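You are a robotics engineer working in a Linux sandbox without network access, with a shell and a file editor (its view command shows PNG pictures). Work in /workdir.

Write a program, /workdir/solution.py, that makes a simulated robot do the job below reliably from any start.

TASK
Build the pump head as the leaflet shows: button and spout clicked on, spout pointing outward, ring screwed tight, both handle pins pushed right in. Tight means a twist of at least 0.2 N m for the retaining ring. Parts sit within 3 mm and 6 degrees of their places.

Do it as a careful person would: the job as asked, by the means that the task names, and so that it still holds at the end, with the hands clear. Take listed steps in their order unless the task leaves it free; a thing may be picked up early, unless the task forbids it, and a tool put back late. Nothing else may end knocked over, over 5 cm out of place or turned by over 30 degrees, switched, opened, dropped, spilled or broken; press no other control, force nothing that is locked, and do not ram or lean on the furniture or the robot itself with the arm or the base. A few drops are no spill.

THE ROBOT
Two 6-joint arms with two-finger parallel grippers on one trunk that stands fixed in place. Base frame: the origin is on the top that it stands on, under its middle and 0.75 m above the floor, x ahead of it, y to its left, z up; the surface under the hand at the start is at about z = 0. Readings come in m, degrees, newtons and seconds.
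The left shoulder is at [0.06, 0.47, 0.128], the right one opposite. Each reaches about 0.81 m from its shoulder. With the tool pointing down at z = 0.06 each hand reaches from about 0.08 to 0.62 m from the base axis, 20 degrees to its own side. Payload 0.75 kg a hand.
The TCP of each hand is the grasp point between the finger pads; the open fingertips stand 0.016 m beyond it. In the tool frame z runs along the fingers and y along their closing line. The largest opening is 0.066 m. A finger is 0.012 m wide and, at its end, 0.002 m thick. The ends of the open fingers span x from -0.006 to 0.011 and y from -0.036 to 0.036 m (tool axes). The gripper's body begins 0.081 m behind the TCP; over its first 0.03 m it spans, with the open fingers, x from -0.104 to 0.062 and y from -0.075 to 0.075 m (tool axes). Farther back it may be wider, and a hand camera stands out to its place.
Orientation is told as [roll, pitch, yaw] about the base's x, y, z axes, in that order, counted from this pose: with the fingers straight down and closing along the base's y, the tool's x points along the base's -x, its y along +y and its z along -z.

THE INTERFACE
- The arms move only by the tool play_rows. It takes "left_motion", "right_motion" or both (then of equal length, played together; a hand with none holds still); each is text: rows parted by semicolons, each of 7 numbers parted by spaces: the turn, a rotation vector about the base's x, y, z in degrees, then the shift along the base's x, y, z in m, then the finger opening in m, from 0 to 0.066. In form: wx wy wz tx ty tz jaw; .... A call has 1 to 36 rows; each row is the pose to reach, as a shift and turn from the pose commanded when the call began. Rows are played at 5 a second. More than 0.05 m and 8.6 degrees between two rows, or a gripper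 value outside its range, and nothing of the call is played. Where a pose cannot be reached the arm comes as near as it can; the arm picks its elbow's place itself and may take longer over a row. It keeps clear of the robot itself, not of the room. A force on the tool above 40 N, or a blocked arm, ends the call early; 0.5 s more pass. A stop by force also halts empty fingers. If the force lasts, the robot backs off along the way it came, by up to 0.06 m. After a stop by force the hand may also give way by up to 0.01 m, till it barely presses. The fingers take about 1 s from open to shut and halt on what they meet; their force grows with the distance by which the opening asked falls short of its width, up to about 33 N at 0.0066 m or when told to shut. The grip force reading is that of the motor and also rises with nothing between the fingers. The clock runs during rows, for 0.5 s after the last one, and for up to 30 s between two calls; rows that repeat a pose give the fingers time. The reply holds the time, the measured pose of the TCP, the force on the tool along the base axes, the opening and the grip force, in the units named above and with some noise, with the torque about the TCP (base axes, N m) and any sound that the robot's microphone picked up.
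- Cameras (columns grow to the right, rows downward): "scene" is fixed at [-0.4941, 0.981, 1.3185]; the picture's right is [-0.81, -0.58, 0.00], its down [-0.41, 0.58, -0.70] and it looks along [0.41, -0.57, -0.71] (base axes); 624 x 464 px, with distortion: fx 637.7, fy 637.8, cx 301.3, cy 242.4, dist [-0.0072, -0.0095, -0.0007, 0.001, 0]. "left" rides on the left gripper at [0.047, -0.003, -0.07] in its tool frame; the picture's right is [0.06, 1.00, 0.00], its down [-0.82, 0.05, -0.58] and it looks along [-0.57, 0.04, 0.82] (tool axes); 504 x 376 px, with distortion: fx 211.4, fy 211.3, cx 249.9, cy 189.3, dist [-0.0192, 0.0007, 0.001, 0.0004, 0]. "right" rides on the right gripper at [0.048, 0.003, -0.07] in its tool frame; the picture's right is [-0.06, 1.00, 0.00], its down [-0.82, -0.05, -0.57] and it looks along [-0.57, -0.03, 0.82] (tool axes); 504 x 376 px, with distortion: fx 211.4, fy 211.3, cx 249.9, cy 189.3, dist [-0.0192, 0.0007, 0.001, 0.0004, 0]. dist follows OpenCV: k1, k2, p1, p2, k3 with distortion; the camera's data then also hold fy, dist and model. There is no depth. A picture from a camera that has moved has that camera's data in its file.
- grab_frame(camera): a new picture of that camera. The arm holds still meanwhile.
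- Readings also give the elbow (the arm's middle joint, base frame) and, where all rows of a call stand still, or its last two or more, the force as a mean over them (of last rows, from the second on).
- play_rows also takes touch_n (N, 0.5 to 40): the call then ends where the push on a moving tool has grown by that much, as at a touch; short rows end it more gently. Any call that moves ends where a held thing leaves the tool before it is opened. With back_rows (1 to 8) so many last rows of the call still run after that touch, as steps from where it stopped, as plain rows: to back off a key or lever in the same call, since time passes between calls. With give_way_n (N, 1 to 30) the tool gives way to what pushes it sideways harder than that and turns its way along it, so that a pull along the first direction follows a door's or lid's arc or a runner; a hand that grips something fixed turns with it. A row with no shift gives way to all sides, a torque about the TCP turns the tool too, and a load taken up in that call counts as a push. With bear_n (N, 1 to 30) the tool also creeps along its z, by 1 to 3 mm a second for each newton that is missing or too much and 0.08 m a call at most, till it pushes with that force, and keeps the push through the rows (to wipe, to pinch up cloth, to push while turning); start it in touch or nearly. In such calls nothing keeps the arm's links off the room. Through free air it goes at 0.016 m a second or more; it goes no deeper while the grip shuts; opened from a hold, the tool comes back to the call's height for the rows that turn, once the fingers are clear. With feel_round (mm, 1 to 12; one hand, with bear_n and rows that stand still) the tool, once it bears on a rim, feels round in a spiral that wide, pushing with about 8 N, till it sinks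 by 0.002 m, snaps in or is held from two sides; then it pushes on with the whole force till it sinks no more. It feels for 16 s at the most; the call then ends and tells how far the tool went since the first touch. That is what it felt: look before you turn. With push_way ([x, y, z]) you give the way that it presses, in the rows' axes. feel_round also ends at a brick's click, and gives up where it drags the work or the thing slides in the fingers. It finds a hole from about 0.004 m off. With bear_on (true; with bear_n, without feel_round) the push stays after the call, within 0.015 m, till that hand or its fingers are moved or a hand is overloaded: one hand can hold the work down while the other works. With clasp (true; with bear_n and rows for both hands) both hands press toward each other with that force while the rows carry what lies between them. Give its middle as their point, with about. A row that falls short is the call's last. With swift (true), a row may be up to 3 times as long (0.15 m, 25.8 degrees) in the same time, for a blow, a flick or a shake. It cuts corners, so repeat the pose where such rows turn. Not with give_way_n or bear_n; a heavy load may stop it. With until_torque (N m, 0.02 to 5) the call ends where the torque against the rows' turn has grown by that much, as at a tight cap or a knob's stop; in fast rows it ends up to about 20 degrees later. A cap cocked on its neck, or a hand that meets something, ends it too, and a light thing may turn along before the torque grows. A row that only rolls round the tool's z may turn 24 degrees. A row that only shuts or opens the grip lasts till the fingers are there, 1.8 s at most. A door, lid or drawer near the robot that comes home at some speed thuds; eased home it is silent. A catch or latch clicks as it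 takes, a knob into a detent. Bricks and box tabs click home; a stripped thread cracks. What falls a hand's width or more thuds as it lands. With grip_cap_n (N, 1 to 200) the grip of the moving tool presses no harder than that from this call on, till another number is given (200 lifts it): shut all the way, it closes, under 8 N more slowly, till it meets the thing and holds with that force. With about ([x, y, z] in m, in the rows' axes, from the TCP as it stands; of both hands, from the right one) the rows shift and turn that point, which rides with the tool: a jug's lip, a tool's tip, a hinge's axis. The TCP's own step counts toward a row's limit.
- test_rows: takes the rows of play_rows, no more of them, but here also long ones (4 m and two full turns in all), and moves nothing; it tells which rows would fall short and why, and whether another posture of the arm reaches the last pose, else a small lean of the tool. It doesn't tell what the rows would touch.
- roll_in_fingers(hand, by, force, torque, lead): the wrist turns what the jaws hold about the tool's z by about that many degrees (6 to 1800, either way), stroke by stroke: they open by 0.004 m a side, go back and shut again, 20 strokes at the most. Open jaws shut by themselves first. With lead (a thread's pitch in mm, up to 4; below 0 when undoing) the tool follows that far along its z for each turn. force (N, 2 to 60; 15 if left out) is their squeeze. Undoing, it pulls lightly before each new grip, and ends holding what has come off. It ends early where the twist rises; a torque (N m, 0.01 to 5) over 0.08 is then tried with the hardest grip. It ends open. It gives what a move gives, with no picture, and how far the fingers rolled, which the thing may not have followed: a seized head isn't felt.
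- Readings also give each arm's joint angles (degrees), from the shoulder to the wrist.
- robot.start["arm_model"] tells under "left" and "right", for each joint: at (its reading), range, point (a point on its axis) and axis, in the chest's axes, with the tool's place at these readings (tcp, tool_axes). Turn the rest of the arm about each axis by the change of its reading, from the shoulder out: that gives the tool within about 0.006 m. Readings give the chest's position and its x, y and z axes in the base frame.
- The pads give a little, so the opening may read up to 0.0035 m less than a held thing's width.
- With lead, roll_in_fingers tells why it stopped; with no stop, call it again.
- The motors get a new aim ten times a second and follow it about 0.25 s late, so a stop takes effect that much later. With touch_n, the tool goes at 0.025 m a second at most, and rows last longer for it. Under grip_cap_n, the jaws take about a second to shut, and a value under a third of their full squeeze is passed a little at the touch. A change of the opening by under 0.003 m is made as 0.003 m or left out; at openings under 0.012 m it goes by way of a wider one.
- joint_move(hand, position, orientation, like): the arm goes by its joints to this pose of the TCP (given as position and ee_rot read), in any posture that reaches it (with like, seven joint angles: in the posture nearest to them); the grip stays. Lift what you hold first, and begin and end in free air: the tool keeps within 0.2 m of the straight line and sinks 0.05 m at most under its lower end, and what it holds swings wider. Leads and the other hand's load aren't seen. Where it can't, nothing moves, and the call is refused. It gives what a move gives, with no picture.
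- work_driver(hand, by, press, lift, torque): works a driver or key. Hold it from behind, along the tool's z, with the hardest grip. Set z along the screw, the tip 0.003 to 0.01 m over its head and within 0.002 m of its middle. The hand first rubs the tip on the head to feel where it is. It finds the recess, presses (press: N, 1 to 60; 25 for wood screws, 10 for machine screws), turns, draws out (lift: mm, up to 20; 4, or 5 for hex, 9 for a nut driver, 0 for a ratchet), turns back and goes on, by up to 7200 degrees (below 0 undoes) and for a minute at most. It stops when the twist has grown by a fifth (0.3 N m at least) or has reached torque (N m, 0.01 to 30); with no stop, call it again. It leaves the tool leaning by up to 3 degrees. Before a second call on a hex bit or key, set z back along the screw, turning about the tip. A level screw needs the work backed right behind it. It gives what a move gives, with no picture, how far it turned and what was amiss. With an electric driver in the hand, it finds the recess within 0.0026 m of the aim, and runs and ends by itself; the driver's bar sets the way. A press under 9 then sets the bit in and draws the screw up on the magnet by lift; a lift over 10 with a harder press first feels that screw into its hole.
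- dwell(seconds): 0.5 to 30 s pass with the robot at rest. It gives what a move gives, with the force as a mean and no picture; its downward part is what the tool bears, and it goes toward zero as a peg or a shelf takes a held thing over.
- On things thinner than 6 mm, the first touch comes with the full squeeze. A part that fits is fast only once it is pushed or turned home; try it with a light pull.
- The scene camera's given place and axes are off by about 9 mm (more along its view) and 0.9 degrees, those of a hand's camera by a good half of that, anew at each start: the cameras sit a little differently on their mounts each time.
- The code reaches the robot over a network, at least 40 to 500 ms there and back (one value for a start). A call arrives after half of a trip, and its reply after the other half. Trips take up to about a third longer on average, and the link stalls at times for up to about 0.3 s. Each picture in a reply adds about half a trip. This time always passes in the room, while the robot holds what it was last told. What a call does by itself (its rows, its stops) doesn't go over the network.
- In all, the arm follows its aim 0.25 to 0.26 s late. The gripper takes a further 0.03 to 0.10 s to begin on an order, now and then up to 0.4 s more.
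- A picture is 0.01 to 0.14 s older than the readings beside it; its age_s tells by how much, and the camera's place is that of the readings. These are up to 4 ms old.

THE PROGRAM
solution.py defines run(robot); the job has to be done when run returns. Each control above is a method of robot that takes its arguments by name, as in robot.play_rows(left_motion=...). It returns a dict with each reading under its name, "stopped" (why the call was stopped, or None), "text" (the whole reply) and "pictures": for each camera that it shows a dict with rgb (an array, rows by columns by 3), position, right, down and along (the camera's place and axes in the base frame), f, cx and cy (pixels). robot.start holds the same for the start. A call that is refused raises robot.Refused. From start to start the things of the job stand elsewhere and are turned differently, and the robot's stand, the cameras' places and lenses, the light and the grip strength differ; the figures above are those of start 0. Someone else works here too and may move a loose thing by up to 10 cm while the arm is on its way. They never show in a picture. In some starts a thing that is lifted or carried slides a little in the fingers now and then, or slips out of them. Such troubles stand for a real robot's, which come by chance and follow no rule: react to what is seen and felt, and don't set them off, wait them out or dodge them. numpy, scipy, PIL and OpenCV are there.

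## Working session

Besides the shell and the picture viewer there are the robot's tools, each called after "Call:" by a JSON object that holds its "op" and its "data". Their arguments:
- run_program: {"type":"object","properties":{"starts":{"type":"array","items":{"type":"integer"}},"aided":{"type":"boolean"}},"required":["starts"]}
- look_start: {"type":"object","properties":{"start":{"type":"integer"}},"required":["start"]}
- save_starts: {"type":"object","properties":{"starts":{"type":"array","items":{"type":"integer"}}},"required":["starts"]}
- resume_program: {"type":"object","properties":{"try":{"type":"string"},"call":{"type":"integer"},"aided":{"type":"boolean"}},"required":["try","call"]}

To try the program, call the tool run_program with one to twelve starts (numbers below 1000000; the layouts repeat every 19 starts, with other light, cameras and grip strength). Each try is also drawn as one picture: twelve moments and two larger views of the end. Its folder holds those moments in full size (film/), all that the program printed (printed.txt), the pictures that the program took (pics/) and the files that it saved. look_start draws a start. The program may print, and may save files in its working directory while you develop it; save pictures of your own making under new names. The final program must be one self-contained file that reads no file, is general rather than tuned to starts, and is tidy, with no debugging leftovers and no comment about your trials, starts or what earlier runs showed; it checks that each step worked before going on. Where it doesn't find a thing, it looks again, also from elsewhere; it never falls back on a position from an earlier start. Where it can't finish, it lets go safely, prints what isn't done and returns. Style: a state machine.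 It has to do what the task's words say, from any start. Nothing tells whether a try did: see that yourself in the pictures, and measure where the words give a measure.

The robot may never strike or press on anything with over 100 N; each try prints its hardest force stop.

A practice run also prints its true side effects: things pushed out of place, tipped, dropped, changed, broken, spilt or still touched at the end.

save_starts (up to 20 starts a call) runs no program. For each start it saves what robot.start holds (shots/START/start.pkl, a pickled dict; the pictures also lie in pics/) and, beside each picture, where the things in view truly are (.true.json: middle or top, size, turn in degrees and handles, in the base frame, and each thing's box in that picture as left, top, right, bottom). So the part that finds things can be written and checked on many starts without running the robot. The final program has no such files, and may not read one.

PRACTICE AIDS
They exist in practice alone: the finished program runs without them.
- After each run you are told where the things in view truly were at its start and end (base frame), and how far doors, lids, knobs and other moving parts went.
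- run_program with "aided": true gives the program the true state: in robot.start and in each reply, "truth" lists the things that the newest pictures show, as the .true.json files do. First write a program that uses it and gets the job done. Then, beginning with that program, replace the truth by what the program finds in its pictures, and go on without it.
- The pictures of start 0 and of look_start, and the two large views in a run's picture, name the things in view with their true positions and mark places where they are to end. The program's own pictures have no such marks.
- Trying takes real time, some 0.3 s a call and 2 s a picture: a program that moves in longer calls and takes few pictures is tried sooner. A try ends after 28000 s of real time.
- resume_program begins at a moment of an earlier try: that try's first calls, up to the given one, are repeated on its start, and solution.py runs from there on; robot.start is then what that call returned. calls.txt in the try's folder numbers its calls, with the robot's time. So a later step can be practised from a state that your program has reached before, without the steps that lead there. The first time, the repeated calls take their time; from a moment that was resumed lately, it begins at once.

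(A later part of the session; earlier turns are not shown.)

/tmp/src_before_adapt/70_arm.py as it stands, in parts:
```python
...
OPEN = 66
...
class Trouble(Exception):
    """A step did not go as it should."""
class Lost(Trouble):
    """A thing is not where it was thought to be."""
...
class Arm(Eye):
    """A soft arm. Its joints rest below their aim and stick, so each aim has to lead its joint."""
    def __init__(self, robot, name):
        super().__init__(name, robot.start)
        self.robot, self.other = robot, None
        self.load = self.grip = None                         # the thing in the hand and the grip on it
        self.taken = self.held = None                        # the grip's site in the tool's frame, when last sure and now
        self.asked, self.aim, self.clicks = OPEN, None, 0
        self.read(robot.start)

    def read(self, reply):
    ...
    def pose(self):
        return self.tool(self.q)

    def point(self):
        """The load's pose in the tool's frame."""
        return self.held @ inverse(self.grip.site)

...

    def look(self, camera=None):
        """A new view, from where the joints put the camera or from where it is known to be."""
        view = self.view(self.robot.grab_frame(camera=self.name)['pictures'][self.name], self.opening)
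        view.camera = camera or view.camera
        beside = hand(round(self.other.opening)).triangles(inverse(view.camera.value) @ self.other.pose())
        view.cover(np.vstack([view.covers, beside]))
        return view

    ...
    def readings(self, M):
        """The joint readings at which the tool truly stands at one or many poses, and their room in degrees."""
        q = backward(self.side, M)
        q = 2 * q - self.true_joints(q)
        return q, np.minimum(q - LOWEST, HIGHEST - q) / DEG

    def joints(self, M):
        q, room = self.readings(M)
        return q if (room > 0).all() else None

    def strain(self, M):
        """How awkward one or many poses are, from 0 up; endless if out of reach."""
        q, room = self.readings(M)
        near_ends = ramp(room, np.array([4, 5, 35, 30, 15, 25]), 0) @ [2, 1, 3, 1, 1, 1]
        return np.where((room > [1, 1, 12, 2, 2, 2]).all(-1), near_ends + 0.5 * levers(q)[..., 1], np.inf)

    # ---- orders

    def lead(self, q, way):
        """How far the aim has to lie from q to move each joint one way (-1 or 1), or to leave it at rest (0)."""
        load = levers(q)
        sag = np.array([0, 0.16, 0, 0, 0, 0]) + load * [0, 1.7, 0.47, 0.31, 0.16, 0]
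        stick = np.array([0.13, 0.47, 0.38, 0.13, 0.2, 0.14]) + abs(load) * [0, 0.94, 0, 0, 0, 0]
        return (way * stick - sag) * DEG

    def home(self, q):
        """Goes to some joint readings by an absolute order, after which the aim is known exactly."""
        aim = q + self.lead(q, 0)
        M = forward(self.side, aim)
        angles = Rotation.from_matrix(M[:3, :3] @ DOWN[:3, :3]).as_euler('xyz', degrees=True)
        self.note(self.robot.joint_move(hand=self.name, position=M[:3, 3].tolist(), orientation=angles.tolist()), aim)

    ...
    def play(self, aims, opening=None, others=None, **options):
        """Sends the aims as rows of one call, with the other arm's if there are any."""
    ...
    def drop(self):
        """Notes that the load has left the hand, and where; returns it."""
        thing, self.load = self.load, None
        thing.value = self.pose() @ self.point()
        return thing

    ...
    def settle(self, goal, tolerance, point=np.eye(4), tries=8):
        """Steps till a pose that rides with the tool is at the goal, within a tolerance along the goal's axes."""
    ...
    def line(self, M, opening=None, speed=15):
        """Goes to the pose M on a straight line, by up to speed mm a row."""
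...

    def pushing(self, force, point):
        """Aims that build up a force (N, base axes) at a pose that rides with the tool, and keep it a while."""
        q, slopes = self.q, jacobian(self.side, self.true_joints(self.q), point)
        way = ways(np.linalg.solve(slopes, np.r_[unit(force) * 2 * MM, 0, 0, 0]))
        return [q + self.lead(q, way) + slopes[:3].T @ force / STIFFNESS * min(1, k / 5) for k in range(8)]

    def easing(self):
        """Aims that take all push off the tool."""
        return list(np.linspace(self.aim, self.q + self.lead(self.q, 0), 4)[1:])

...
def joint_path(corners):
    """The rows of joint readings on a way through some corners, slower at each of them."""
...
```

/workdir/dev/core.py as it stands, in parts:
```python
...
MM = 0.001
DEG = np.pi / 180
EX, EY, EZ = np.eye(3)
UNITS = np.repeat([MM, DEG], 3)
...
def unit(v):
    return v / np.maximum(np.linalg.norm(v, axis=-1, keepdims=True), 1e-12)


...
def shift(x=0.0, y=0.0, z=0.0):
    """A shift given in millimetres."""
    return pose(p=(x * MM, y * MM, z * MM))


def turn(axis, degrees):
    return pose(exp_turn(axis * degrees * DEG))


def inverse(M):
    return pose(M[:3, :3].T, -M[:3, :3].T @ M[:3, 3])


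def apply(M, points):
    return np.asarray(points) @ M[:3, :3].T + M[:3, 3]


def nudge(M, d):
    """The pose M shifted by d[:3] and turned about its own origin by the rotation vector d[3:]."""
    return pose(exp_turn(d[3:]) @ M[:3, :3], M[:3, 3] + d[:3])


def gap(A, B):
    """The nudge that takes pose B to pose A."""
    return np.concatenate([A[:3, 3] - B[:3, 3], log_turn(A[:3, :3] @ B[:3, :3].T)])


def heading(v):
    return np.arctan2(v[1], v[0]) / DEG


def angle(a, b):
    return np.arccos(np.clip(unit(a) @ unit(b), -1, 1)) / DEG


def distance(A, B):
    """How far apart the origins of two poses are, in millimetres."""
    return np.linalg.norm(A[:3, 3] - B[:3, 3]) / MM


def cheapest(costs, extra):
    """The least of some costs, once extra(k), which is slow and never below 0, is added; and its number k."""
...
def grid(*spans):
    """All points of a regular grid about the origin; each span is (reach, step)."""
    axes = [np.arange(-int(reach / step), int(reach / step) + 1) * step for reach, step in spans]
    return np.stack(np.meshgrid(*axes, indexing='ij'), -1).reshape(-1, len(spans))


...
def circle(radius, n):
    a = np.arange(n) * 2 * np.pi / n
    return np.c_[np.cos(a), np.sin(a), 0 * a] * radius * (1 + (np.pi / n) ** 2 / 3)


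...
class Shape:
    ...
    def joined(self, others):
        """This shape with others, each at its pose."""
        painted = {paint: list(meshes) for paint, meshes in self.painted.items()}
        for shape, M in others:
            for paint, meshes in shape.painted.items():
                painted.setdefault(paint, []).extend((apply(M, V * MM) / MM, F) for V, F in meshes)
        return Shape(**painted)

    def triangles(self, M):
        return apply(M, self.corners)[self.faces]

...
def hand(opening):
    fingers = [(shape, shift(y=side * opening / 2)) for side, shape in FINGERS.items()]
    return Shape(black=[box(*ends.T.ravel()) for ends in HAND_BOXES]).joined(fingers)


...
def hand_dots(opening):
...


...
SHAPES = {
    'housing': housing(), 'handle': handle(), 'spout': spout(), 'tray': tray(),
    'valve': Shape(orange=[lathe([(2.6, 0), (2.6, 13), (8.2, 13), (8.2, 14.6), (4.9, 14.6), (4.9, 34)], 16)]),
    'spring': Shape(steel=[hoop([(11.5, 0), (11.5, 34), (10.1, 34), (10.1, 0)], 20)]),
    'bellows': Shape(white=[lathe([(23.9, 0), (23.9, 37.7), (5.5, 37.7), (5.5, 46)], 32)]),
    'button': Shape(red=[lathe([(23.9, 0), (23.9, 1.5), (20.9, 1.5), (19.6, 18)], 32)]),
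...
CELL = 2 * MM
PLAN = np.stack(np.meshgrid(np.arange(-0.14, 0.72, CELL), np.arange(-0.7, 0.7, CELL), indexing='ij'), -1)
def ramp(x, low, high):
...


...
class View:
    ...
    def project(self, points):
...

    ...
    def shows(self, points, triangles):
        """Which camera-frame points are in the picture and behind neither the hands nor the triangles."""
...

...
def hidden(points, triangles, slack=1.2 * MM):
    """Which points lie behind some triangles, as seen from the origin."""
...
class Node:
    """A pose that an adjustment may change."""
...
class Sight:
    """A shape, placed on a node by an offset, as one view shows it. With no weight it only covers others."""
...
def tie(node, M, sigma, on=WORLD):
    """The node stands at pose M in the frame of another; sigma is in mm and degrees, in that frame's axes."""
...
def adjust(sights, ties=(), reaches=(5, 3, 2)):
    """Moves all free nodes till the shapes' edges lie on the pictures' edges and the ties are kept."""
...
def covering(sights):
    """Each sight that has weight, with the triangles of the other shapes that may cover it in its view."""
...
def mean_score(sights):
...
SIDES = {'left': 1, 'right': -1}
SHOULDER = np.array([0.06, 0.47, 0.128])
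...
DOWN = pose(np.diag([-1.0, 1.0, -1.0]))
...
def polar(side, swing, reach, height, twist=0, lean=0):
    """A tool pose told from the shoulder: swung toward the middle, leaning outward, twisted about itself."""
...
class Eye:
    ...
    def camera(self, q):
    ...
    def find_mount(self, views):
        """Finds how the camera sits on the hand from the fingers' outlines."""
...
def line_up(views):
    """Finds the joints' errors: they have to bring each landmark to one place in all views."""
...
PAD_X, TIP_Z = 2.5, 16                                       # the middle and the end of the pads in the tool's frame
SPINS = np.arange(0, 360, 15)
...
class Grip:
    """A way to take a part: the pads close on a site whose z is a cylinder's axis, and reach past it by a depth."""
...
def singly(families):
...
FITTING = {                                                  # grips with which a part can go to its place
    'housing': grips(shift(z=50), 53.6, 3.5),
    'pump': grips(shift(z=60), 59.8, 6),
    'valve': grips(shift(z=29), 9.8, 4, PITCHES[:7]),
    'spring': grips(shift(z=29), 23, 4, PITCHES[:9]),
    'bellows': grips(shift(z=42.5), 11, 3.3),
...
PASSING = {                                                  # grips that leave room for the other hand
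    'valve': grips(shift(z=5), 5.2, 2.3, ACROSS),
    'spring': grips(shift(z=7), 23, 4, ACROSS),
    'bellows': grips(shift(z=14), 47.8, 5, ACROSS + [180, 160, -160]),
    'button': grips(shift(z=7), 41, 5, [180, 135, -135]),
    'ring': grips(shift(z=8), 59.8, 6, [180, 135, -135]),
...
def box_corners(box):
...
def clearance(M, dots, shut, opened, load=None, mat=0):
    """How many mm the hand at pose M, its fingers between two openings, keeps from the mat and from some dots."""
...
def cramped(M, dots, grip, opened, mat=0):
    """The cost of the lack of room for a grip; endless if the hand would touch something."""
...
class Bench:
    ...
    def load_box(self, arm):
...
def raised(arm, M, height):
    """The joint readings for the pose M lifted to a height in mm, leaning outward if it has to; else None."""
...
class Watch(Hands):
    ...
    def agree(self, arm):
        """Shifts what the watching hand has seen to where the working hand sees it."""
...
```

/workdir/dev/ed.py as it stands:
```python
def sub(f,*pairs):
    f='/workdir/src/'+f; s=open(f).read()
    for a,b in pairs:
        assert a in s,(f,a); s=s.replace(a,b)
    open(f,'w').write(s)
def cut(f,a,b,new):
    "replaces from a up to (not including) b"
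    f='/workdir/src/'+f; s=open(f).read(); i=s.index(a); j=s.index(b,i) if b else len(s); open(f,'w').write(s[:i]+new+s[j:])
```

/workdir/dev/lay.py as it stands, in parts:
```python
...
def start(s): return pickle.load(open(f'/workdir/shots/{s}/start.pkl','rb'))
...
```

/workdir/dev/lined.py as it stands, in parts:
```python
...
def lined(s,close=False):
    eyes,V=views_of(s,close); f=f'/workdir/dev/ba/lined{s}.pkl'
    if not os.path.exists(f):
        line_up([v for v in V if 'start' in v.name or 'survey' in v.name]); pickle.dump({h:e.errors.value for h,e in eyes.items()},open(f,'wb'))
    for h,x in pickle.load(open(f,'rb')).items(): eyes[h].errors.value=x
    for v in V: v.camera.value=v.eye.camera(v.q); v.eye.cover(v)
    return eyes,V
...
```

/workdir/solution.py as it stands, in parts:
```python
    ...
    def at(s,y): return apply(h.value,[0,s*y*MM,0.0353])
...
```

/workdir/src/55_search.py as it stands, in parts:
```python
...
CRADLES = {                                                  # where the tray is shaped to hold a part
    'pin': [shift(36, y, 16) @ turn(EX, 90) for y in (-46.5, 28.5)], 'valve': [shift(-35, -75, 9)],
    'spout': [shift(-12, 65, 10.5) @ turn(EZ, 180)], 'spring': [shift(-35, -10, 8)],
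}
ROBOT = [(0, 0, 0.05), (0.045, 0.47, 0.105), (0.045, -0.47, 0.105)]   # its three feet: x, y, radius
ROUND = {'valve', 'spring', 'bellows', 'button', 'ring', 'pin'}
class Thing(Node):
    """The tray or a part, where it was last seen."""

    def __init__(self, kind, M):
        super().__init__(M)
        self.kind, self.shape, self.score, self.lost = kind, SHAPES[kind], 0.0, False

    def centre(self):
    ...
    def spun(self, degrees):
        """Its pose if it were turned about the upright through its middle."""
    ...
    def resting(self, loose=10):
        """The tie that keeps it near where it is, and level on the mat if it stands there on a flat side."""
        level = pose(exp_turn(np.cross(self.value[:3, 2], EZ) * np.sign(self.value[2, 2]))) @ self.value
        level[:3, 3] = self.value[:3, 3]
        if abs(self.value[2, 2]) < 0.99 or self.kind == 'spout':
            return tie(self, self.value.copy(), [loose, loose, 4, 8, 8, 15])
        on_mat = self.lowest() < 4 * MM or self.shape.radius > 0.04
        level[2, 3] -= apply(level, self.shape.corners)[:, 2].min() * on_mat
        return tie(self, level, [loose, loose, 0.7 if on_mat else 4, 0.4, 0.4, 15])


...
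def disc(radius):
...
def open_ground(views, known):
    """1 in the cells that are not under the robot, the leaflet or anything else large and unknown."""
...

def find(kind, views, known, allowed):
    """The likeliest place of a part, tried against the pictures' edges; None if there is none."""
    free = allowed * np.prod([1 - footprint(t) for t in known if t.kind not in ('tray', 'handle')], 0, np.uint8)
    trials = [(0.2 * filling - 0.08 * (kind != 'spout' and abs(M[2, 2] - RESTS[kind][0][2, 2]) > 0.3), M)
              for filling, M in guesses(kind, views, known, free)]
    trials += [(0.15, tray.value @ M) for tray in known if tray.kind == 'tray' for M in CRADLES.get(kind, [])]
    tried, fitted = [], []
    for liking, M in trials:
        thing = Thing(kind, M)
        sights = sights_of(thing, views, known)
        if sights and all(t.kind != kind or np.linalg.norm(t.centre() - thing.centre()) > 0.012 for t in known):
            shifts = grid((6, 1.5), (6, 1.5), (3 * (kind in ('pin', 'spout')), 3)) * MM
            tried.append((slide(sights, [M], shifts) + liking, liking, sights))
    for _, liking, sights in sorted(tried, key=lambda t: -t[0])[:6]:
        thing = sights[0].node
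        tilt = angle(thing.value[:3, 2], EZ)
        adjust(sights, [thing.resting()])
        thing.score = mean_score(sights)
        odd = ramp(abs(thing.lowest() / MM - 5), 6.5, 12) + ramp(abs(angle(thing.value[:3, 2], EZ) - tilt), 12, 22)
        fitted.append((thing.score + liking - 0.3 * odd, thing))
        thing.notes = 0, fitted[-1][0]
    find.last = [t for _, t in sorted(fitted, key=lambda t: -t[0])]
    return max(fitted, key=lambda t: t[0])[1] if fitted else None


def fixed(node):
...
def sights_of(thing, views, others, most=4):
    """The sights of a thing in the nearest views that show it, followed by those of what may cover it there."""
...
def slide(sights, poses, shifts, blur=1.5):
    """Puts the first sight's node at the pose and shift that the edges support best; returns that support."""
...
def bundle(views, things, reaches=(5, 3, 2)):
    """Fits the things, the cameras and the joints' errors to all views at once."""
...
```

```bash
cd /workdir; python3 - <<'EOF'
import sys; sys.path.insert(0,'/workdir/dev')
from ed import *
sub('55_search.py',
("""    def __init__(self, kind, M):
        super().__init__(M)
        self.kind, self.shape, self.score, self.lost = kind, SHAPES[kind], 0.0, False
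""","""    def __init__(self, kind, M=np.eye(4), shape=None):
        super().__init__(M)
        self.kind, self.shape, self.score = kind, shape or SHAPES[kind], 0.0
        self.lost, self.searches = True, 0
"""),
("on_mat = self.lowest() < 4 * MM or self.shape.radius > 0.04","on_mat = self.lowest() < (15 if self.shape.radius > 0.04 else 4) * MM"),
("""def find(kind, views, known, allowed):
    \"\"\"The likeliest place of a part, tried against the pictures' edges; None if there is none.\"\"\"
""","""def find(sought, views, known, allowed, hints=()):
    \"\"\"The likeliest place of a thing, tried against the pictures' edges; None if there is none.\"\"\"
    kind = sought.kind
"""),
("""for M in CRADLES.get(kind, [])]
""","""for M in CRADLES.get(kind, [])]
    trials += [(0.05, M) for M in hints]
"""),
("        thing = Thing(kind, M)\n","        thing = Thing(kind, M, sought.shape)\n"),
("odd = ramp(abs(thing.lowest() / MM - 5), 6.5, 12) + ramp(","odd = ramp(abs(thing.lowest() - low - 5 * MM) / MM, 6.5, 12) + ramp("),
("        tilt = angle(thing.value[:3, 2], EZ)\n","        tilt, low = angle(thing.value[:3, 2], EZ), thing.lowest() * (thing.lowest() > 14 * MM)\n"),
)
sub('70_arm.py',("        self.asked, self.aim, self.clicks = OPEN, None, 0\n","        self.asked, self.aim, self.clicks = OPEN, None, 0\n        self.way_out = None                                  # while the hand is in a tight place: the pose to leave by\n"))
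EOF
cat > src/80_bench.py <<'EOF'
# ------------------------------------------------------------------------------------------ the bench

SURVEY = [(0, 220, 200, -120, 15), (15, 200, 240, -30, -10), (40, 280, 240, 0, -10), (70, 440, 240, -30, -10),
          (65, 420, 220, 50, 0), (40, 360, 220, -70, 10), (25, 250, 200, 100, 15)]
PARK = 5, 240, 240
SAFE_HEIGHT = 85                                             # above everything that may stand on the mat
LARGE = ['tray', 'housing', 'handle', 'ring', 'button', 'bellows']
SMALL = ['valve', 'pin', 'pin', 'spout', 'spring']


def lookouts(tilts, distances):
    """Tool poses from which the hand's camera looks at the origin."""
    to_tool = DOWN @ turn(EY, 15) @ shift(-47, 0, 70)
    return np.array([turn(EZ, around) @ turn(EY, tilt) @ shift(z=away) @ turn(EZ, roll) @ to_tool
                     for around in range(0, 360, 20) for tilt in tilts for away in distances
                     for roll in (0, 35, -35, 180, 145, -145)])


OVERLOOKS = lookouts((25, 40), (240, 280))


class Bench:
    """The two arms and the things before them."""

    def __init__(self, robot):
        self.robot = robot
        self.arms = left, right = [Arm(robot, name) for name in SIDES]
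        left.other, right.other = right, left
        self.things = [Thing(kind) for kind in LARGE + SMALL]
        self.pump, self.fitted = self.thing('housing'), {}   # the fitted parts, with their poses in the housing
        self.ground, self.scenery = np.ones(PLAN.shape[:2], np.uint8), np.zeros((0, 3))

    def thing(self, kind):
        return next((t for t in self.things if t.kind == kind), None)

    def holder(self, thing):
        return next((arm for arm in self.arms if arm.load and arm.load is thing), None)

    def free_arms(self):
        return [arm for arm in self.arms if not arm.load]

    def standing(self):
        return [t for t in self.things if not t.lost and not self.holder(t)]

    def join(self, thing, M):
        """Counts a part as one with the housing from now on, at a pose in the housing's frame."""
        self.things.remove(thing)
        self.fitted[thing] = M
        self.reshape()

    def single_out(self, thing):
        """Counts a fitted part as a thing of its own again."""
        thing.value = self.pump.value @ self.fitted.pop(thing)
        self.things.append(thing)
        self.reshape()

    def reshape(self):
        outer = [(t.shape, M) for t, M in self.fitted.items() if t.kind not in ('valve', 'spring')]
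        self.pump.shape = SHAPES['housing'].joined(outer)

    def obstacles(self, near=None, but=None):
        """Dots on all that a hand has to keep clear of; dense only about one place, if one is given."""
        dots = np.vstack([t.dots() for t in self.standing() if t is not but] + [self.scenery[:0]])
        if near is None:
            return np.vstack([dots[::5], self.scenery])
        away = np.linalg.norm(dots[:, :2] - near[:2], axis=1)
        scenery = self.scenery[np.linalg.norm(self.scenery[:, :2] - near[:2], axis=1) < 0.3]
        return np.vstack([dots[away < 0.07], dots[(away >= 0.07) & (away < 0.3)][::8], scenery])

    # ---- looking

    def sweep(self, arm):
        """Views of an arm's half of the bench; the arm begins and ends parked."""
        views = []
        for place in SURVEY:
            arm.swing(arm.joints(polar(arm.side, *place)))
            views.append(arm.look())
        arm.swing(arm.joints(polar(arm.side, *PARK)))
        return views

    def take_stock(self):
        """Looks the bench over with both hand cameras, finds how the arms are off and where the things lie."""
        views = []
        for arm in self.arms:
            arm.home(arm.joints(polar(arm.side, *PARK)))
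        for arm in self.arms:
            own = [arm.view(self.robot.start['pictures'][arm.name], OPEN)] + self.sweep(arm)
            arm.find_mount(own)
            views += own
        line_up(views)
        for kinds, reaches in ((LARGE, (6, 4, 3)), (SMALL, (3, 2))):
            for thing in (t for t in self.things if t.kind in kinds):
                self.locate(thing, views)
                if thing.kind == 'tray':
                    self.ground = open_ground(views, self.standing())
            bundle(views, self.standing(), reaches)
        self.ground = open_ground(views, self.standing())
        self.scenery = scenery(self.ground)

    def locate(self, thing, views, within=np.inf, hints=()):
        """Looks for a lost thing in some views, within a distance of where it was."""
        near = np.linalg.norm(PLAN - thing.centre()[:2], axis=2) < within
        found = find(thing, views, self.standing(), cv2.erode(self.ground, disc(0.01)) * near, hints)
        if found and found.score > 0.2:
            thing.value, thing.score, thing.lost = found.value, found.score, False

    def overlook(self, place, count):
        """Views of a place from above, from several sides, by the free hand that is best placed for it."""
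        poses, views = pose(p=place * [1, 1, 0]) @ OVERLOOKS, []
        arm = min(self.free_arms(), key=lambda arm: np.percentile(arm.strain(poses).clip(0, 9), 20))
        self.park(arm.other)
        dots = np.vstack([self.obstacles(), arm.other.dots()])
        cameras, costs = (poses @ arm.mount.value)[:, :3, 3], arm.strain(poses)
        for _ in range(count):
            _, k = cheapest(costs, lambda k: 0 if clearance(poses[k], dots, OPEN, OPEN) > 15 else np.inf)
            if k is not None:
                self.travel(arm, poses[k], OPEN)
                views.append(arm.look())
                costs = costs + 4 * ramp(np.linalg.norm(cameras - cameras[k], axis=1), 0.2, 0)
        return views

    def fit(self, thing, views, reach=12, turns=(0, -6, 6, -12, 12)):
        """Fits a thing to some views near where it was; raises Lost if it is not there."""
        for arm in self.arms:
            if arm.load and arm.load is not thing:
                arm.load.value = arm.pose() @ arm.point()
        before, sights = thing.value, sights_of(thing, views, [t for t in self.things if not t.lost])
        if sights and self.holder(thing):
            slide(sights, [before], grid(*[(min(reach, 6), 1)] * 3) * MM)
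            adjust(sights, [tie(thing, thing.value.copy(), [3, 3, 3, 1.5, 1.5, 1.5])], (4, 2, 2))
        elif sights:
            upright = thing.kind in ROUND and abs(before[2, 2]) > 0.9
            slide(sights, [thing.spun(a) for a in turns[:1 if upright else None]],
                  grid((reach, 1), (reach, 1), (0, 1)) * MM)
            adjust(sights, [thing.resting()], (4, 2, 2))
        if not shown(thing, sights):
            thing.value = before
            raise Lost(thing)

    def fit_load(self, arm, view):
        """Finds how the load sits in the fingers."""
        held = Node(arm.taken)
        sights = [Sight(view, arm.load.shape, held, inverse(arm.grip.site), 0.3, fixed(arm.mount))]
        adjust(sights, [tie(held, arm.taken, [0.7, 0.3, 0.7, 1, 1.5, 1.5])], (4, 2, 2))
        arm.held, steady = held.value, mean_score(sights)
        slide(sights, [nudge(arm.taken, np.r_[0, 0, 0, EY * a * DEG]) for a in range(-24, 25, 6)],
              grid((6, 1), (0, 1), (6, 1)) * MM)
        adjust(sights, [tie(held, arm.taken, [1.5, 0.3, 1.5, 1, 10, 3])], (4, 2, 2))
        if mean_score(sights) > steady + 0.05:
            arm.held = arm.taken = held.value
        arm.load.value = arm.pose() @ arm.point()

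    # ---- moving

    def travel(self, arm, M, opening=None, floor=SAFE_HEIGHT):
        """Takes the hand to a pose; on a long way the fingers and the load keep above a height."""
        goal, load = arm.joints(M), arm.load_box()
        if goal is None:
            raise Trouble(f'the {arm.name} arm cannot reach there')
        dots = np.vstack([self.obstacles(), arm.other.dots()])
        widths = min(arm.opening, opening or OPEN), max(arm.opening, opening or 0)

        def room(q):
            return clearance(arm.tool(q), dots, *widths, load)

        needed = min(14, room(arm.q) - 1, room(goal) - 1)
        floor *= np.linalg.norm(gap(M, arm.pose())[:2]) > 0.04
        for height in (h for h in (0, 40, SAFE_HEIGHT, 105, 130, 160, 200, 240) if h >= floor):
            corners = [arm.raised(arm.pose(), height), arm.raised(M, height), goal]
            if all(q is not None for q in corners):
                path = joint_path([arm.q] + corners)
                if all(room(q) >= needed and room((q + r) / 2) >= needed for q, r in zip(path, [arm.q] + path)):
                    return arm.swing(*corners, opening=opening)
        raise Trouble(f'the {arm.name} arm finds no clear way')

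    def park(self, arm):
        """Takes an arm out of the other one's way."""
        M = polar(arm.side, *PARK) @ shift(z=100 if arm.load else 0)
        if distance(arm.pose(), M) > 40:
            self.travel(arm, M)


def shown(thing, sights):
    """Whether the pictures show a thing's edges and paints where it is thought to be."""
    paints = [np.zeros(1)]
    for sight, others in covering(sights) if sights else []:
        shape, M, view = sight.shape, sight.pose(), sight.view
        points = apply(M, shape.dots[shape.few])
        seen = view.shows(points, [shape.triangles(M)] + others)
        columns, rows = view.project(points[seen]).round().astype(int).T
        paints.append(view.paints()[rows, columns, shape.paint[shape.dot_face[shape.few[seen]]]] / 255)
    thing.score, thing.paint = mean_score(sights), np.concatenate(paints).mean()
    return thing.score > 0.22 and thing.paint > 0.35


def scenery(ground):
    """Dots on the robot's column and on a slope, as steep as the leaflet, that rises over all unknown ground."""
    depth = cv2.distanceTransform(1 - ground, cv2.DIST_L2, 3)[::5, ::5] * CELL
    k = (depth > 0) & (depth < 0.15) & (PLAN[::5, ::5, 0] > -0.08)
    column = [(*at[:2], z) for at in circle(ROBOT[0][2], 16) for z in np.arange(0, 0.4, 0.015)]
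    return np.vstack([np.c_[PLAN[::5, ::5][k], 0.02 + 1.5 * depth[k]], column])
EOF
python3 - <<'EOF'
import sys; sys.path.insert(0,'/workdir/dev')
from ed import *
sub('70_arm.py',
("""    def look(self, camera=None):""","""    def load_box(self):
        \"\"\"The box round the load in the tool's frame, in millimetres.\"\"\"
        if self.load:
            corners = apply(self.point(), self.load.shape.corners) / MM
            return np.array([corners.min(0), corners.max(0)])

    def look(self, camera=None):"""),
("""    # ---- orders
""","""    def raised(self, M, height):
        \"\"\"The joint readings for the pose M, lifted till fingers and load are above a height, and leant if need be.\"\"\"
        lowest = apply(M, np.vstack([TIP_Z * EZ, *([box_corners(self.load_box())] if self.load else [])]) * MM)[:, 2].min()
        outward = unit((M[:3, 3] - SHOULDER * [1, self.side, 1]) * [1, 1, 0])
        for lean in (0, 8, 16, 25, 35):
            q = self.joints(nudge(M, np.r_[EZ * max(0, height * MM - lowest), np.cross(outward, EZ) * lean * DEG]))
            if q is not None:
                return q

    # ---- orders
"""))
EOF
cat > src/82_plans.py <<'EOF'
# ------------------------------------------------------------------------------------------- planning

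Fit = collections.namedtuple('Fit', 'seats entry stages tolerance')
FITS = {   # a part's seats in the housing; how far out along its axis it enters and is fed to; how well it is aimed
    'valve': Fit([shift(z=14)], 12, [4], [0.6, 0.6, 1, 1.5, 1.5, 30]),
    'spring': Fit([shift(z=20)], 9, [3], [0.8, 0.8, 1, 1.5, 1.5, 30]),
    'bellows': Fit([shift(z=20)], 34, [28, 15, 1.5], [0.5, 0.5, 1, 0.7, 0.7, 30]),
    'button': Fit([shift(z=58)], 8, [2], [0.5, 0.5, 1, 1, 1, 30]),
    'ring': Fit([shift(z=52)], 10, [0.5], [0.5, 0.5, 1, 0.6, 0.6, 30]),
    'spout': Fit([shift(64.2, 0, 18.9)], 11, [6], [0.4, 0.4, 1, 1, 1, 1]),
    'handle': Fit([shift(-4, 0, 27.7)], 16.5, [13, 5, 0.5], [1, 0.4, 1, 0.6, 0.6, 0.5]),
    'pin': Fit([shift(0, s * 30, 35.3) @ turn(EX, -s * 90) for s in (1, -1)], 24, [20, 13, 7], [0.4, 0.4, 1, 1, 1, 30]),
}
APPROACH = shift(12, 0, -50)                                 # from a grip to the pose at which its thing is looked at
MIDDLE = np.array([0.27, 0, 0])                              # where both hands work with ease
STANCES = np.array([pose(p=MIDDLE + spot) @ turn(EZ, yaw)
                    for spot in grid((0.17, 0.02), (0.21, 0.02), (0, 1)) for yaw in range(0, 360, 30)])
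MEETINGS = np.array([pose(p=MIDDLE + spot + EZ * z) @ turn(EZ, yaw) @ turn(EX, roll) @ turn(EY, pitch)
                     for spot in grid((0.1, 0.1), (0.1, 0.1), (0, 1)) for z in (0.09, 0.14, 0.2, 0.3)
                     for yaw, roll, pitch in grid((40, 20), (15, 15), (20, 20))])
LOOKOUTS = lookouts((30, 42, 54, 66), (140, 165, 200, 250))
PIN_HEAD = shift(z=35)

Route = collections.namedtuple('Route', 'cost arm grip tool first meeting')  # first: the other hand's grip, if any
Option = collections.namedtuple('Option', 'cost arm tool grip seat route')   # the tool in the housing's frame


def effort(arm, M):
    """The cost of one or many tool poses: the arm's strain and the tool's lean."""
    lean = np.arccos(np.clip(-M[..., 2, 2], -1, 1)) / DEG
    return arm.strain(M) + np.where(lean < 56, (lean / 25) ** 2, np.inf)


class Planner(Bench):
    """Chooses hands, grips and places."""

    def takings(self, thing, families):
        """For each free arm and each family of grips, the easiest way to take a thing where it lies."""
        dots = self.obstacles(thing.centre(), thing)
        for arm, family in itertools.product(self.free_arms(), families):
            tools = thing.value @ np.array([grip.tool for grip in family])
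            cost, k = cheapest(effort(arm, tools) + 0.3 * arm.strain(tools @ APPROACH),
                               lambda k: cramped(tools[k], dots, family[k], family[k].wide))
            if k is not None:
                yield Route(cost, arm, family[k], family[k].tool, None, None)

    def routes(self, thing):
        """The ways to get a part into a hand with a grip that can fit it, by way of the other hand if need be."""
        arm, families = self.holder(thing), FITTING[thing.kind]
        if arm:
            firsts = [Route(0, arm, arm.grip, inverse(arm.point()), None, None)]
            direct = firsts if any(arm.grip in family for family in families) else []
        else:
            firsts = sorted(self.takings(thing, PASSING.get(thing.kind, [])), key=first)[:4]
            direct = list(self.takings(thing, families))
        if any(route.cost + abs(route.tool[2, 2] + 1) * 10 < 8 or thing.kind in ('pin', 'handle') for route in direct):
            return direct
        passings = (self.passing(route, family) for route in firsts for family in families)
        return direct + [route for route in passings if route]

    def passing(self, giving, family):
        """The easiest way for the other hand to take a part over with one of a family of grips, or None."""
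        giver, taker, dots = giving.arm, giving.arm.other, self.obstacles()
        fingers, best = apply(giving.tool, hand_dots(round(giving.grip.width + 6))), None
        for grip in family:
            tight = max(cramped(grip.tool @ back, fingers, grip, grip.wide, -1000) for back in (np.eye(4), APPROACH))
            a, b = giving.tool[:3, 2], grip.tool[:3, 2]
            if tight < np.inf and angle(a, b) > 60:
                across = unit(b - a) * giver.side
                up = unit(np.cross(across, np.cross(0.01 * giving.tool[:3, 0] - a - b, across)))
                X = MEETINGS @ inverse(pose(np.c_[np.cross(across, up), across, up], grip.site[:3, 3]))
                hands = (giver, X @ giving.tool), (taker, X @ grip.tool), (taker, X @ grip.tool @ APPROACH)
                over_pump = ramp(np.linalg.norm(X[:, :2, 3] - self.pump.value[:2, 3], axis=1), 0.13, 0.06)
                cost, k = cheapest(sum(arm.strain(M) for arm, M in hands) + 6 * X[:, 2, 3] + over_pump, lambda k: max(
                    0 if clearance(M[k], dots, 0, OPEN) > 25 else np.inf for _, M in hands))
                if k is not None and (best is None or 4 + giving.cost + tight + cost < best.cost):
                    best = Route(4 + giving.cost + tight + cost, taker, grip, grip.tool, giving.grip, X[k])
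        return best

    def free_seats(self, kind):
        return [seat for seat in FITS[kind].seats
                if all(t.kind != kind or distance(M, seat) > 30 for t, M in self.fitted.items())]

    def fittings(self, thing):
        """The options for bringing a part to a free seat."""
        fit, options = FITS[thing.kind], []
        seats = [seat @ turn(EZ, a) for seat in self.free_seats(thing.kind) for a in SPINS[:None if thing.kind in ROUND else 1]]
        for route, seat in itertools.product(self.routes(thing), seats):
            tool = seat @ shift(z=fit.stages[-1]) @ route.tool
            if tool[2, 2] < -0.55:
                tight = cramped(tool, self.pump.shape.dots, route.grip, route.grip.width + 4)
                options.append(Option(route.cost / 2 + tight, route.arm, tool, route.grip, seat, route))
        return [option for option in options if option.cost < np.inf]

    def pokings(self, arm, seat):
        """The options for pushing on the head of a pin with the shut fingers' edge."""
        head = seat @ PIN_HEAD
        outward = pose(p=head[:3, 3]) @ turn(EZ, heading(head[:3, 2]))
        return [Option((swing / 30) ** 2 - lean / 30 + 2, arm, outward @ turn(EZ, swing) @ turn(EY, lean)
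                       @ turn(EZ, spin) @ DOWN @ inverse(edge), Grip(edge, 0, 0), seat, None)
                for swing in range(-30, 31, 15) for lean in (30, 40, 50)
                for spin, edge in ((0, shift(7.9, 0, TIP_Z)), (180, shift(-1.9, 0, TIP_Z)))]

    def easiest(self, options, dots=()):
        """The cost of the best of some options with the pump where it stands, and that option."""
        def tight(k):
            tool, grip = tools[k], options[k].grip
            return 0.5 * cramped(tool, np.vstack([self.obstacles(tool[:3, 3], self.pump), *dots]), grip, grip.width + 4)

        tools = [self.pump.value @ option.tool for option in options]
        cost, k = cheapest(np.array([o.cost + effort(o.arm, M) for o, M in zip(options, tools)]), tight)
        return cost, None if k is None else options[k]

    def crowding(self, stances):
        """The cost of places for the pump that are out of the way or near other things."""
        dots, spots = self.obstacles(but=self.pump), stances[:, :2, 3]
        room = 118 if any(t.kind == 'ring' for t in self.fitted) else 90
        gaps = [cKDTree(dots[dots[:, 2] > low * MM, :2]).query(spots)[0] / MM - radius
                for low, radius in ((0, 60), (8.5, 80), (24, room), (120, 135))]
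        return np.sum(((spots - MIDDLE[:2]) / 0.13) ** 2, 1) + 2 * ramp(np.min(gaps, 0), 12, -25), np.min(gaps[:2], 0)

    def pump_move(self, teams):
        """A better place for the pump, if moving it is worth while: arm, grip and goal; else None.

        Each team lists roles that have to be filled at once, and each role lists its options."""
        stances = np.vstack([[self.pump.value], STANCES])
        costs, gaps = self.crowding(stances)
        stances, costs = (x[np.r_[True, gaps[1:] > 5]] for x in (stances, costs))
        staying = costs[0] + 2 * min(sum(self.easiest(role)[0] for role in team) for team in teams)
        costs = costs + 2 * np.min([sum(
            functools.reduce(np.minimum, (o.cost + effort(o.arm, stances @ o.tool) for o in role), np.inf + costs)
            for role in team) for team in teams], 0)
        families = FITTING['pump' if any(t.kind == 'ring' for t in self.fitted) else 'housing']
        routes, best = list(self.takings(self.pump, singly(families))), (staying - 2.5, None)
        for route in routes:
            total = costs + 0.25 * (route.cost + effort(route.arm, stances @ route.tool))
            total += 2 * np.linalg.norm(stances[:, :3, 3] - self.pump.value[:3, 3], axis=1)
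            best = min(best, (total.min(), (route.arm, route.grip, stances[total.argmin()])), key=first)
        return best[1]

    def lookout_for(self, arm, goal):
        """The pose from which the other hand best sees the housing and the load, when that is at the goal."""
        M, load, around = goal @ inverse(arm.point()), arm.load.shape, self.pump.dots()
        target = apply(goal, load.centre * [0, 0, 0.5])
        around = around[np.linalg.norm(around - target, axis=1) < 0.02 + load.radius]
        marks = np.vstack([apply(goal, load.dots[load.few]), around[np.linspace(0, len(around) - 1, 140).astype(int)]])
        covers = np.vstack([hand(round(arm.opening)).triangles(M), load.triangles(goal),
                            self.pump.shape.triangles(self.pump.value)])
        dots = np.vstack([self.obstacles(target), arm.dots()]
                         + [apply(goal @ shift(z=z) @ inverse(arm.point()), hand_dots(OPEN)) for z in (-25, 10)])
        poses = pose(p=target) @ LOOKOUTS
        cameras = (poses @ arm.other.mount.value)[:, :3, 3]

        def unseen(k):
            if clearance(poses[k], dots, OPEN, OPEN) < 12:
                return np.inf
            seen = (~hidden(marks - cameras[k], covers - cameras[k])).reshape(2, -1).mean(1)
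            return -0.7 * np.log(np.clip(seen / 0.35, 0.01, 1)).sum()

        blur = np.linalg.norm(cameras - target, axis=1) / (0.4 + abs(unit(cameras - target) @ M[:3, 1]))
        _, k = cheapest(0.3 * arm.other.strain(poses) + np.log(blur), unseen)
        if k is None:
            raise Trouble(f'the {arm.other.name} hand finds no place to look on')
        return poses[k]

    def free_spot(self, arm):
        """A pose in which the load can be stood on the bare mat near the hand, as it is held."""
        M, dots = arm.pose() @ arm.point(), self.obstacles()
        low = apply(M, arm.load.shape.corners)[:, 2].min()
        steps = grid((0.2, 0.02), (0.2, 0.02), (0, 1)) - low * EZ
        goals = np.array([pose(p=step) @ M for step in steps])
        tools = goals @ inverse(arm.point())
        _, k = cheapest(arm.strain(tools) + 10 * np.linalg.norm(steps, axis=1), lambda k: 10 * ramp(
            clearance(tools[k], dots, 0, OPEN, arm.load_box(), -100), 25, 0))
        return M if k is None else goals[k]
EOF
cat > src/85_hands.py <<'EOF'
# ------------------------------------------------------------------------------- taking and setting down

class Hands(Planner):
    """Takes, passes and sets down things."""

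    def take(self, arm, thing, grip):
        """Looks at a thing from close by and closes the fingers on it, on the bench or in the other hand."""
        giver, views = self.holder(thing), []
        if not giver:
            self.park(arm.other)
        for back, reach in ((APPROACH, 25), (shift(z=-22), 4)):
            M = thing.value @ grip.tool @ back
            arm.line(M) if views else self.travel(arm, M, grip.wide)
            views.append(arm.look())
            self.fit(thing, views, reach)
            if thing.kind in ROUND:                          # no picture tells how it is turned about its axis
                thing.value = thing.value @ turn(EZ, gap(inverse(thing.value) @ M, grip.tool)[5] / DEG)
        M = thing.value @ grip.tool
        if clearance(M, self.obstacles(M[:3, 3], thing), grip.width, grip.wide, mat=-5) < -2:
            raise Trouble(f'there is no room for this grip on the {thing.kind}')
        arm.way_out = M @ shift(z=-35)
        arm.settle(M @ shift(z=-14), [1.2, 1, 3, 2, 2, 3], tries=3)
        arm.line(M, speed=5)
        arm.settle(M, [1, 1, 0.8, 2, 2, 3], tries=4)
        self.grasp(arm, thing, grip)
        miss = gap(inverse(arm.pose()) @ thing.value @ grip.site, grip.held)
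        arm.load, arm.grip, arm.way_out = thing, grip, None
        arm.taken = arm.held = nudge(grip.held, miss * [1, 0, 1, 0, 1, 0])
        if giver:
            self.let_go(giver, 6)
        else:
            arm.line(shift(z=9 if thing is self.pump else 22) @ arm.pose(), speed=6)
        self.fit_load(arm, arm.look())

    def grasp(self, arm, thing, grip):
        """Shuts the fingers and checks that they meet the thing's width."""
        arm.fingers(0)
        if abs(arm.opening + 1.3 - grip.width) > 3:
            raise Trouble(f'the fingers closed to {arm.opening:.1f} mm on the {thing.kind}')

    def let_go(self, arm, wider=8):
        """Opens the fingers and draws them back."""
        if arm.load:
            arm.drop()
        arm.way_out = arm.pose() @ shift(z=-30)
        arm.fingers(arm.opening + 1.5 + wider)
        arm.leave()

    def set_down(self, arm, goal):
        """Stands the load on the mat."""
        self.travel(arm, shift(z=9) @ goal @ inverse(arm.point()), floor=0)
        self.fit_load(arm, arm.look())
        arm.line(shift(z=-1.5) @ goal @ inverse(arm.point()), speed=4)
        self.let_go(arm)

    def hand_over(self, thing, route):
        """Passes a part to the other hand, which takes it with another grip."""
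        giver = route.arm.other
        self.park(route.arm)
        self.travel(giver, route.meeting @ inverse(giver.point()))
        self.fit_load(giver, giver.look())
        self.take(route.arm, thing, route.grip)
EOF
cat > src/88_fitting.py <<'EOF'
# ------------------------------------------------------------------------------------- fitting the parts

PUSHES = 10, 16, 22                                          # N, tried in turn on a part that clicks
PINCHES = 8, 14, 20, 26
SCREW_PUSH = 18                                              # N; it keeps the housing from turning on the mat
TIGHT = 0.33                                                 # N m as read, with the wrist's own friction


class Fitter(Hands):
    """While one hand fits a part, the other looks on from the side."""

    def tool_at(self, arm, seat, out=0):
        """The tool's pose when the load is some millimetres out of a seat."""
        return self.pump.value @ seat @ shift(z=out) @ inverse(arm.point())

    def off(self, thing, seat):
        """How far a thing is from a seat, in mm and degrees along the seat's axes."""
        return gap(inverse(self.pump.value @ seat) @ thing.value, np.eye(4)) / UNITS

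    def post(self, arm, seat):
        """Posts the other hand to watch the load at a pose in the housing's frame, and squares the two hands' views."""
        own = arm.look()
        self.fit_load(arm, own)
        self.fit(self.pump, [own], 25)
        self.travel(arm.other, self.lookout_for(arm, self.pump.value @ seat), OPEN)
        seen, far = self.pump.value, arm.other.look()
        self.fit(self.pump, [far], 10, turns=(0, -3, 3))
        far.camera.value = pose(p=seen[:3, 3] - self.pump.value[:3, 3]) @ far.camera.value
        self.pump.value, self.lookout = seen, far.camera
        self.watch(arm)

    def watch(self, arm, reach=3):
        """Finds the load and the housing in the pictures of both hands at once."""
        pump, own, far = self.pump, arm.look(), arm.other.look(self.lookout)
        self.fit_load(arm, own)
        site, cameras = Node(arm.pose() @ arm.held), {own: fixed(own.camera), far: self.lookout}
        fixture = [Sight(view, pump.shape, pump, camera=camera) for view, camera in cameras.items()]
        load = [Sight(view, arm.load.shape, site, inverse(arm.grip.site), 0, camera) for view, camera in cameras.items()]
        slide(fixture + load, [pump.spun(a * reach) for a in (0, -1, 1)], grid((reach, 1), (reach, 1), (0, 1)) * MM)
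        load[0].weight, load[1].weight = 0.3, 1
        adjust(fixture + load, [pump.resting(), tie(site, arm.held, [1, 0.4, 1, 1.5, 4, 2], Node(arm.pose(), False)),
                                tie(self.lookout, arm.other.camera(far.q), [3, 3, 3, 0.7, 0.7, 0.7])], (4, 3, 2))
        if mean_score(fixture) < 0.22:
            raise Lost(pump)
        arm.taken = arm.held = inverse(arm.pose()) @ site.value
        arm.load.value = arm.pose() @ arm.point()
        self.scores = [s.score for s in fixture + load]
        return own, far

    def offer(self, arm, seat, tolerance):
        """Holds the load at a pose in the housing's frame, till the pictures agree."""
        for _ in range(4):
            arm.settle(self.pump.value @ seat, tolerance, arm.point())
            self.watch(arm)
            if (abs(self.off(arm.load, seat)) < 1.3 * np.array(tolerance)).all():
                return

    def feed(self, arm, seat, stages):
        """Feeds the load toward its seat, stage by stage; returns whether it went all the way."""
        for out in stages:
            arm.line(self.tool_at(arm, seat, out), speed=2.5)
            self.watch(arm, 4)
            if self.off(arm.load, seat)[2] > out + 2.4:
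                return False
        return True

    def press_home(self, arm, seat, clicks):
        """Pushes the load harder and harder till it clicks; returns whether it did."""
        arm.line(self.tool_at(arm, seat), speed=2)
        for force in PUSHES:
            if arm.clicks == clicks:
                arm.play(arm.pushing(-force * EZ, arm.point()))
        arm.play(arm.easing())
        return arm.clicks > clicks

    def measure(self, thing, seat, views):
        """How far a released part is from its seat; raises Lost if it is not near there."""
        self.fit(self.pump, views, 5, turns=(0, -3, 3))
        goal = self.pump.value @ seat
        sights = sights_of(thing, views, [self.pump])
        if sights:
            slide(sights, [goal], (grid((1, 1), (1, 1), (7, 1)) + 5 * EZ) * MM @ goal[:3, :3].T)
            adjust(sights, [tie(thing, inverse(self.pump.value) @ thing.value, [1.5, 1.5, 1.5, 3, 3, 3], fixed(self.pump))])
        if not shown(thing, sights):
            raise Lost(thing)
        return self.off(thing, seat)

    def screw_stroke(self):
        """Takes the ring from above and turns it as far as the wrist goes, pressing down; returns whether it is tight."""
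        grips = [Grip(shift(z=60), 59.8, 6, spin, pad=0) for spin in range(0, 360, 5)]

        def cost(option):
            arm, grip = option
            M = self.pump.value @ grip.tool
            return arm.strain(M) + np.nan_to_num(abs(arm.side * arm.readings(M)[0][5] / DEG - 160)) / 5

        arm, grip = min(itertools.product(self.arms, grips), key=cost)
        self.park(arm.other)
        M = self.pump.value @ grip.tool
        self.travel(arm, M @ shift(z=-26), OPEN)
        self.fit(self.pump, [arm.look()], 12, range(-60, 61, 6))
        M = pose(M[:3, :3], apply(self.pump.value, grip.tool[:3, 3]))
        arm.way_out = M @ shift(z=-30)
        arm.settle(M @ shift(z=-14), [1, 1, 3, 1, 1, 10], tries=3)
        arm.line(M, speed=5)
        arm.settle(M, [0.6, 0.6, 1, 0.5, 0.5, 10])
        self.grasp(arm, self.pump, grip)
        arm.play(arm.pushing(-SCREW_PUSH * EZ, np.eye(4)))
        twists = [0, 0]
        while arm.side * arm.aim[5] > -135 * DEG and min(twists[-2:]) < TIGHT:
            arm.play([arm.aim - np.r_[np.zeros(5), arm.side * a * DEG] for a in (6, 12, 18, 24, 30, 30)])
            twists.append(arm.torque[2])
        arm.play(arm.easing())
        self.let_go(arm)
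        self.twists = twists
        return min(twists[-2:]) >= TIGHT

    def pinch_teams(self):
        seats = FITS['pin'].seats
        return [[self.pokings(arm, seat) for arm, seat in zip(self.arms, order)] for order in (seats, seats[::-1])]

    def pinch_pins(self):
        """Pushes both pins in at once with the fingertips of both hands, so that each hand backs the other."""
        pokes = min(([self.easiest(role) for role in team] for team in self.pinch_teams()),
                    key=lambda team: sum(map(first, team)))
        if any(poke is None for _, poke in pokes):
            raise Trouble('the pins cannot be reached from both sides')
        pokes = [poke for _, poke in pokes]

        def tool(poke, out):
            pin = min(self.fitted.values(), key=lambda M: distance(M, poke.seat) + 99 * abs(M[2, 2]))
            return self.pump.value @ pose(p=poke.seat[:3, 2] * (distance(pin, poke.seat) + out) * MM) @ poke.tool

        self.park(self.arms[1])
        for poke in pokes:
            self.travel(poke.arm, tool(poke, 20) @ shift(z=-15), 40)
            self.fit(self.pump, [poke.arm.look()], 20 if poke is pokes[0] else 6, (0, -3, 3))
            poke.arm.way_out, poke.arm.touch = poke.arm.pose(), tool(poke, -0.5)
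            poke.arm.line(tool(poke, 7), 0)
            poke.arm.settle(tool(poke, 3), [1, 1, 1, 3, 3, 3])
        for arm in self.arms:
            arm.line(arm.touch, speed=2)
        left, right = self.arms
        clicks = left.clicks
        for force in PINCHES:
            if left.clicks < clicks + 2:
                aims = [p.arm.pushing(-force * (self.pump.value @ p.seat)[:3, 2], p.grip.site) for p in pokes]
                left.play(aims[0], others=aims[1])
                self.pinched = force, left.clicks - clicks, left.force, right.force
        left.play(left.easing(), others=right.easing())
        for arm in self.arms:
            arm.leave()
            arm.fingers(40)
EOF
cat > src/90_job.py <<'EOF'
# -------------------------------------------------------------------------------------- the state machine

STEPS = ['valve', 'spring', 'bellows', 'button', 'ring', 'screw', 'spout', 'handle', 'pin', 'pin', 'pinch']
WORDS = {'screw': 'the ring is not tight', 'pinch': 'the pins are not pushed right in'}
MOST_TROUBLES = 8                                            # for one step


class Job(Fitter):
    """Each state does one thing, checks it and returns the next state. Any trouble leads to the state recover."""

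    def __init__(self, robot):
        super().__init__(robot)
        self.steps, self.troubles = list(STEPS), 0
        self.part = self.option = self.lookout = None

    def advance(self, state):
        try:
            return state()
        except (Trouble, self.robot.Refused) as trouble:
            print(f'{state.__name__}: {trouble}')
            self.troubles += 1
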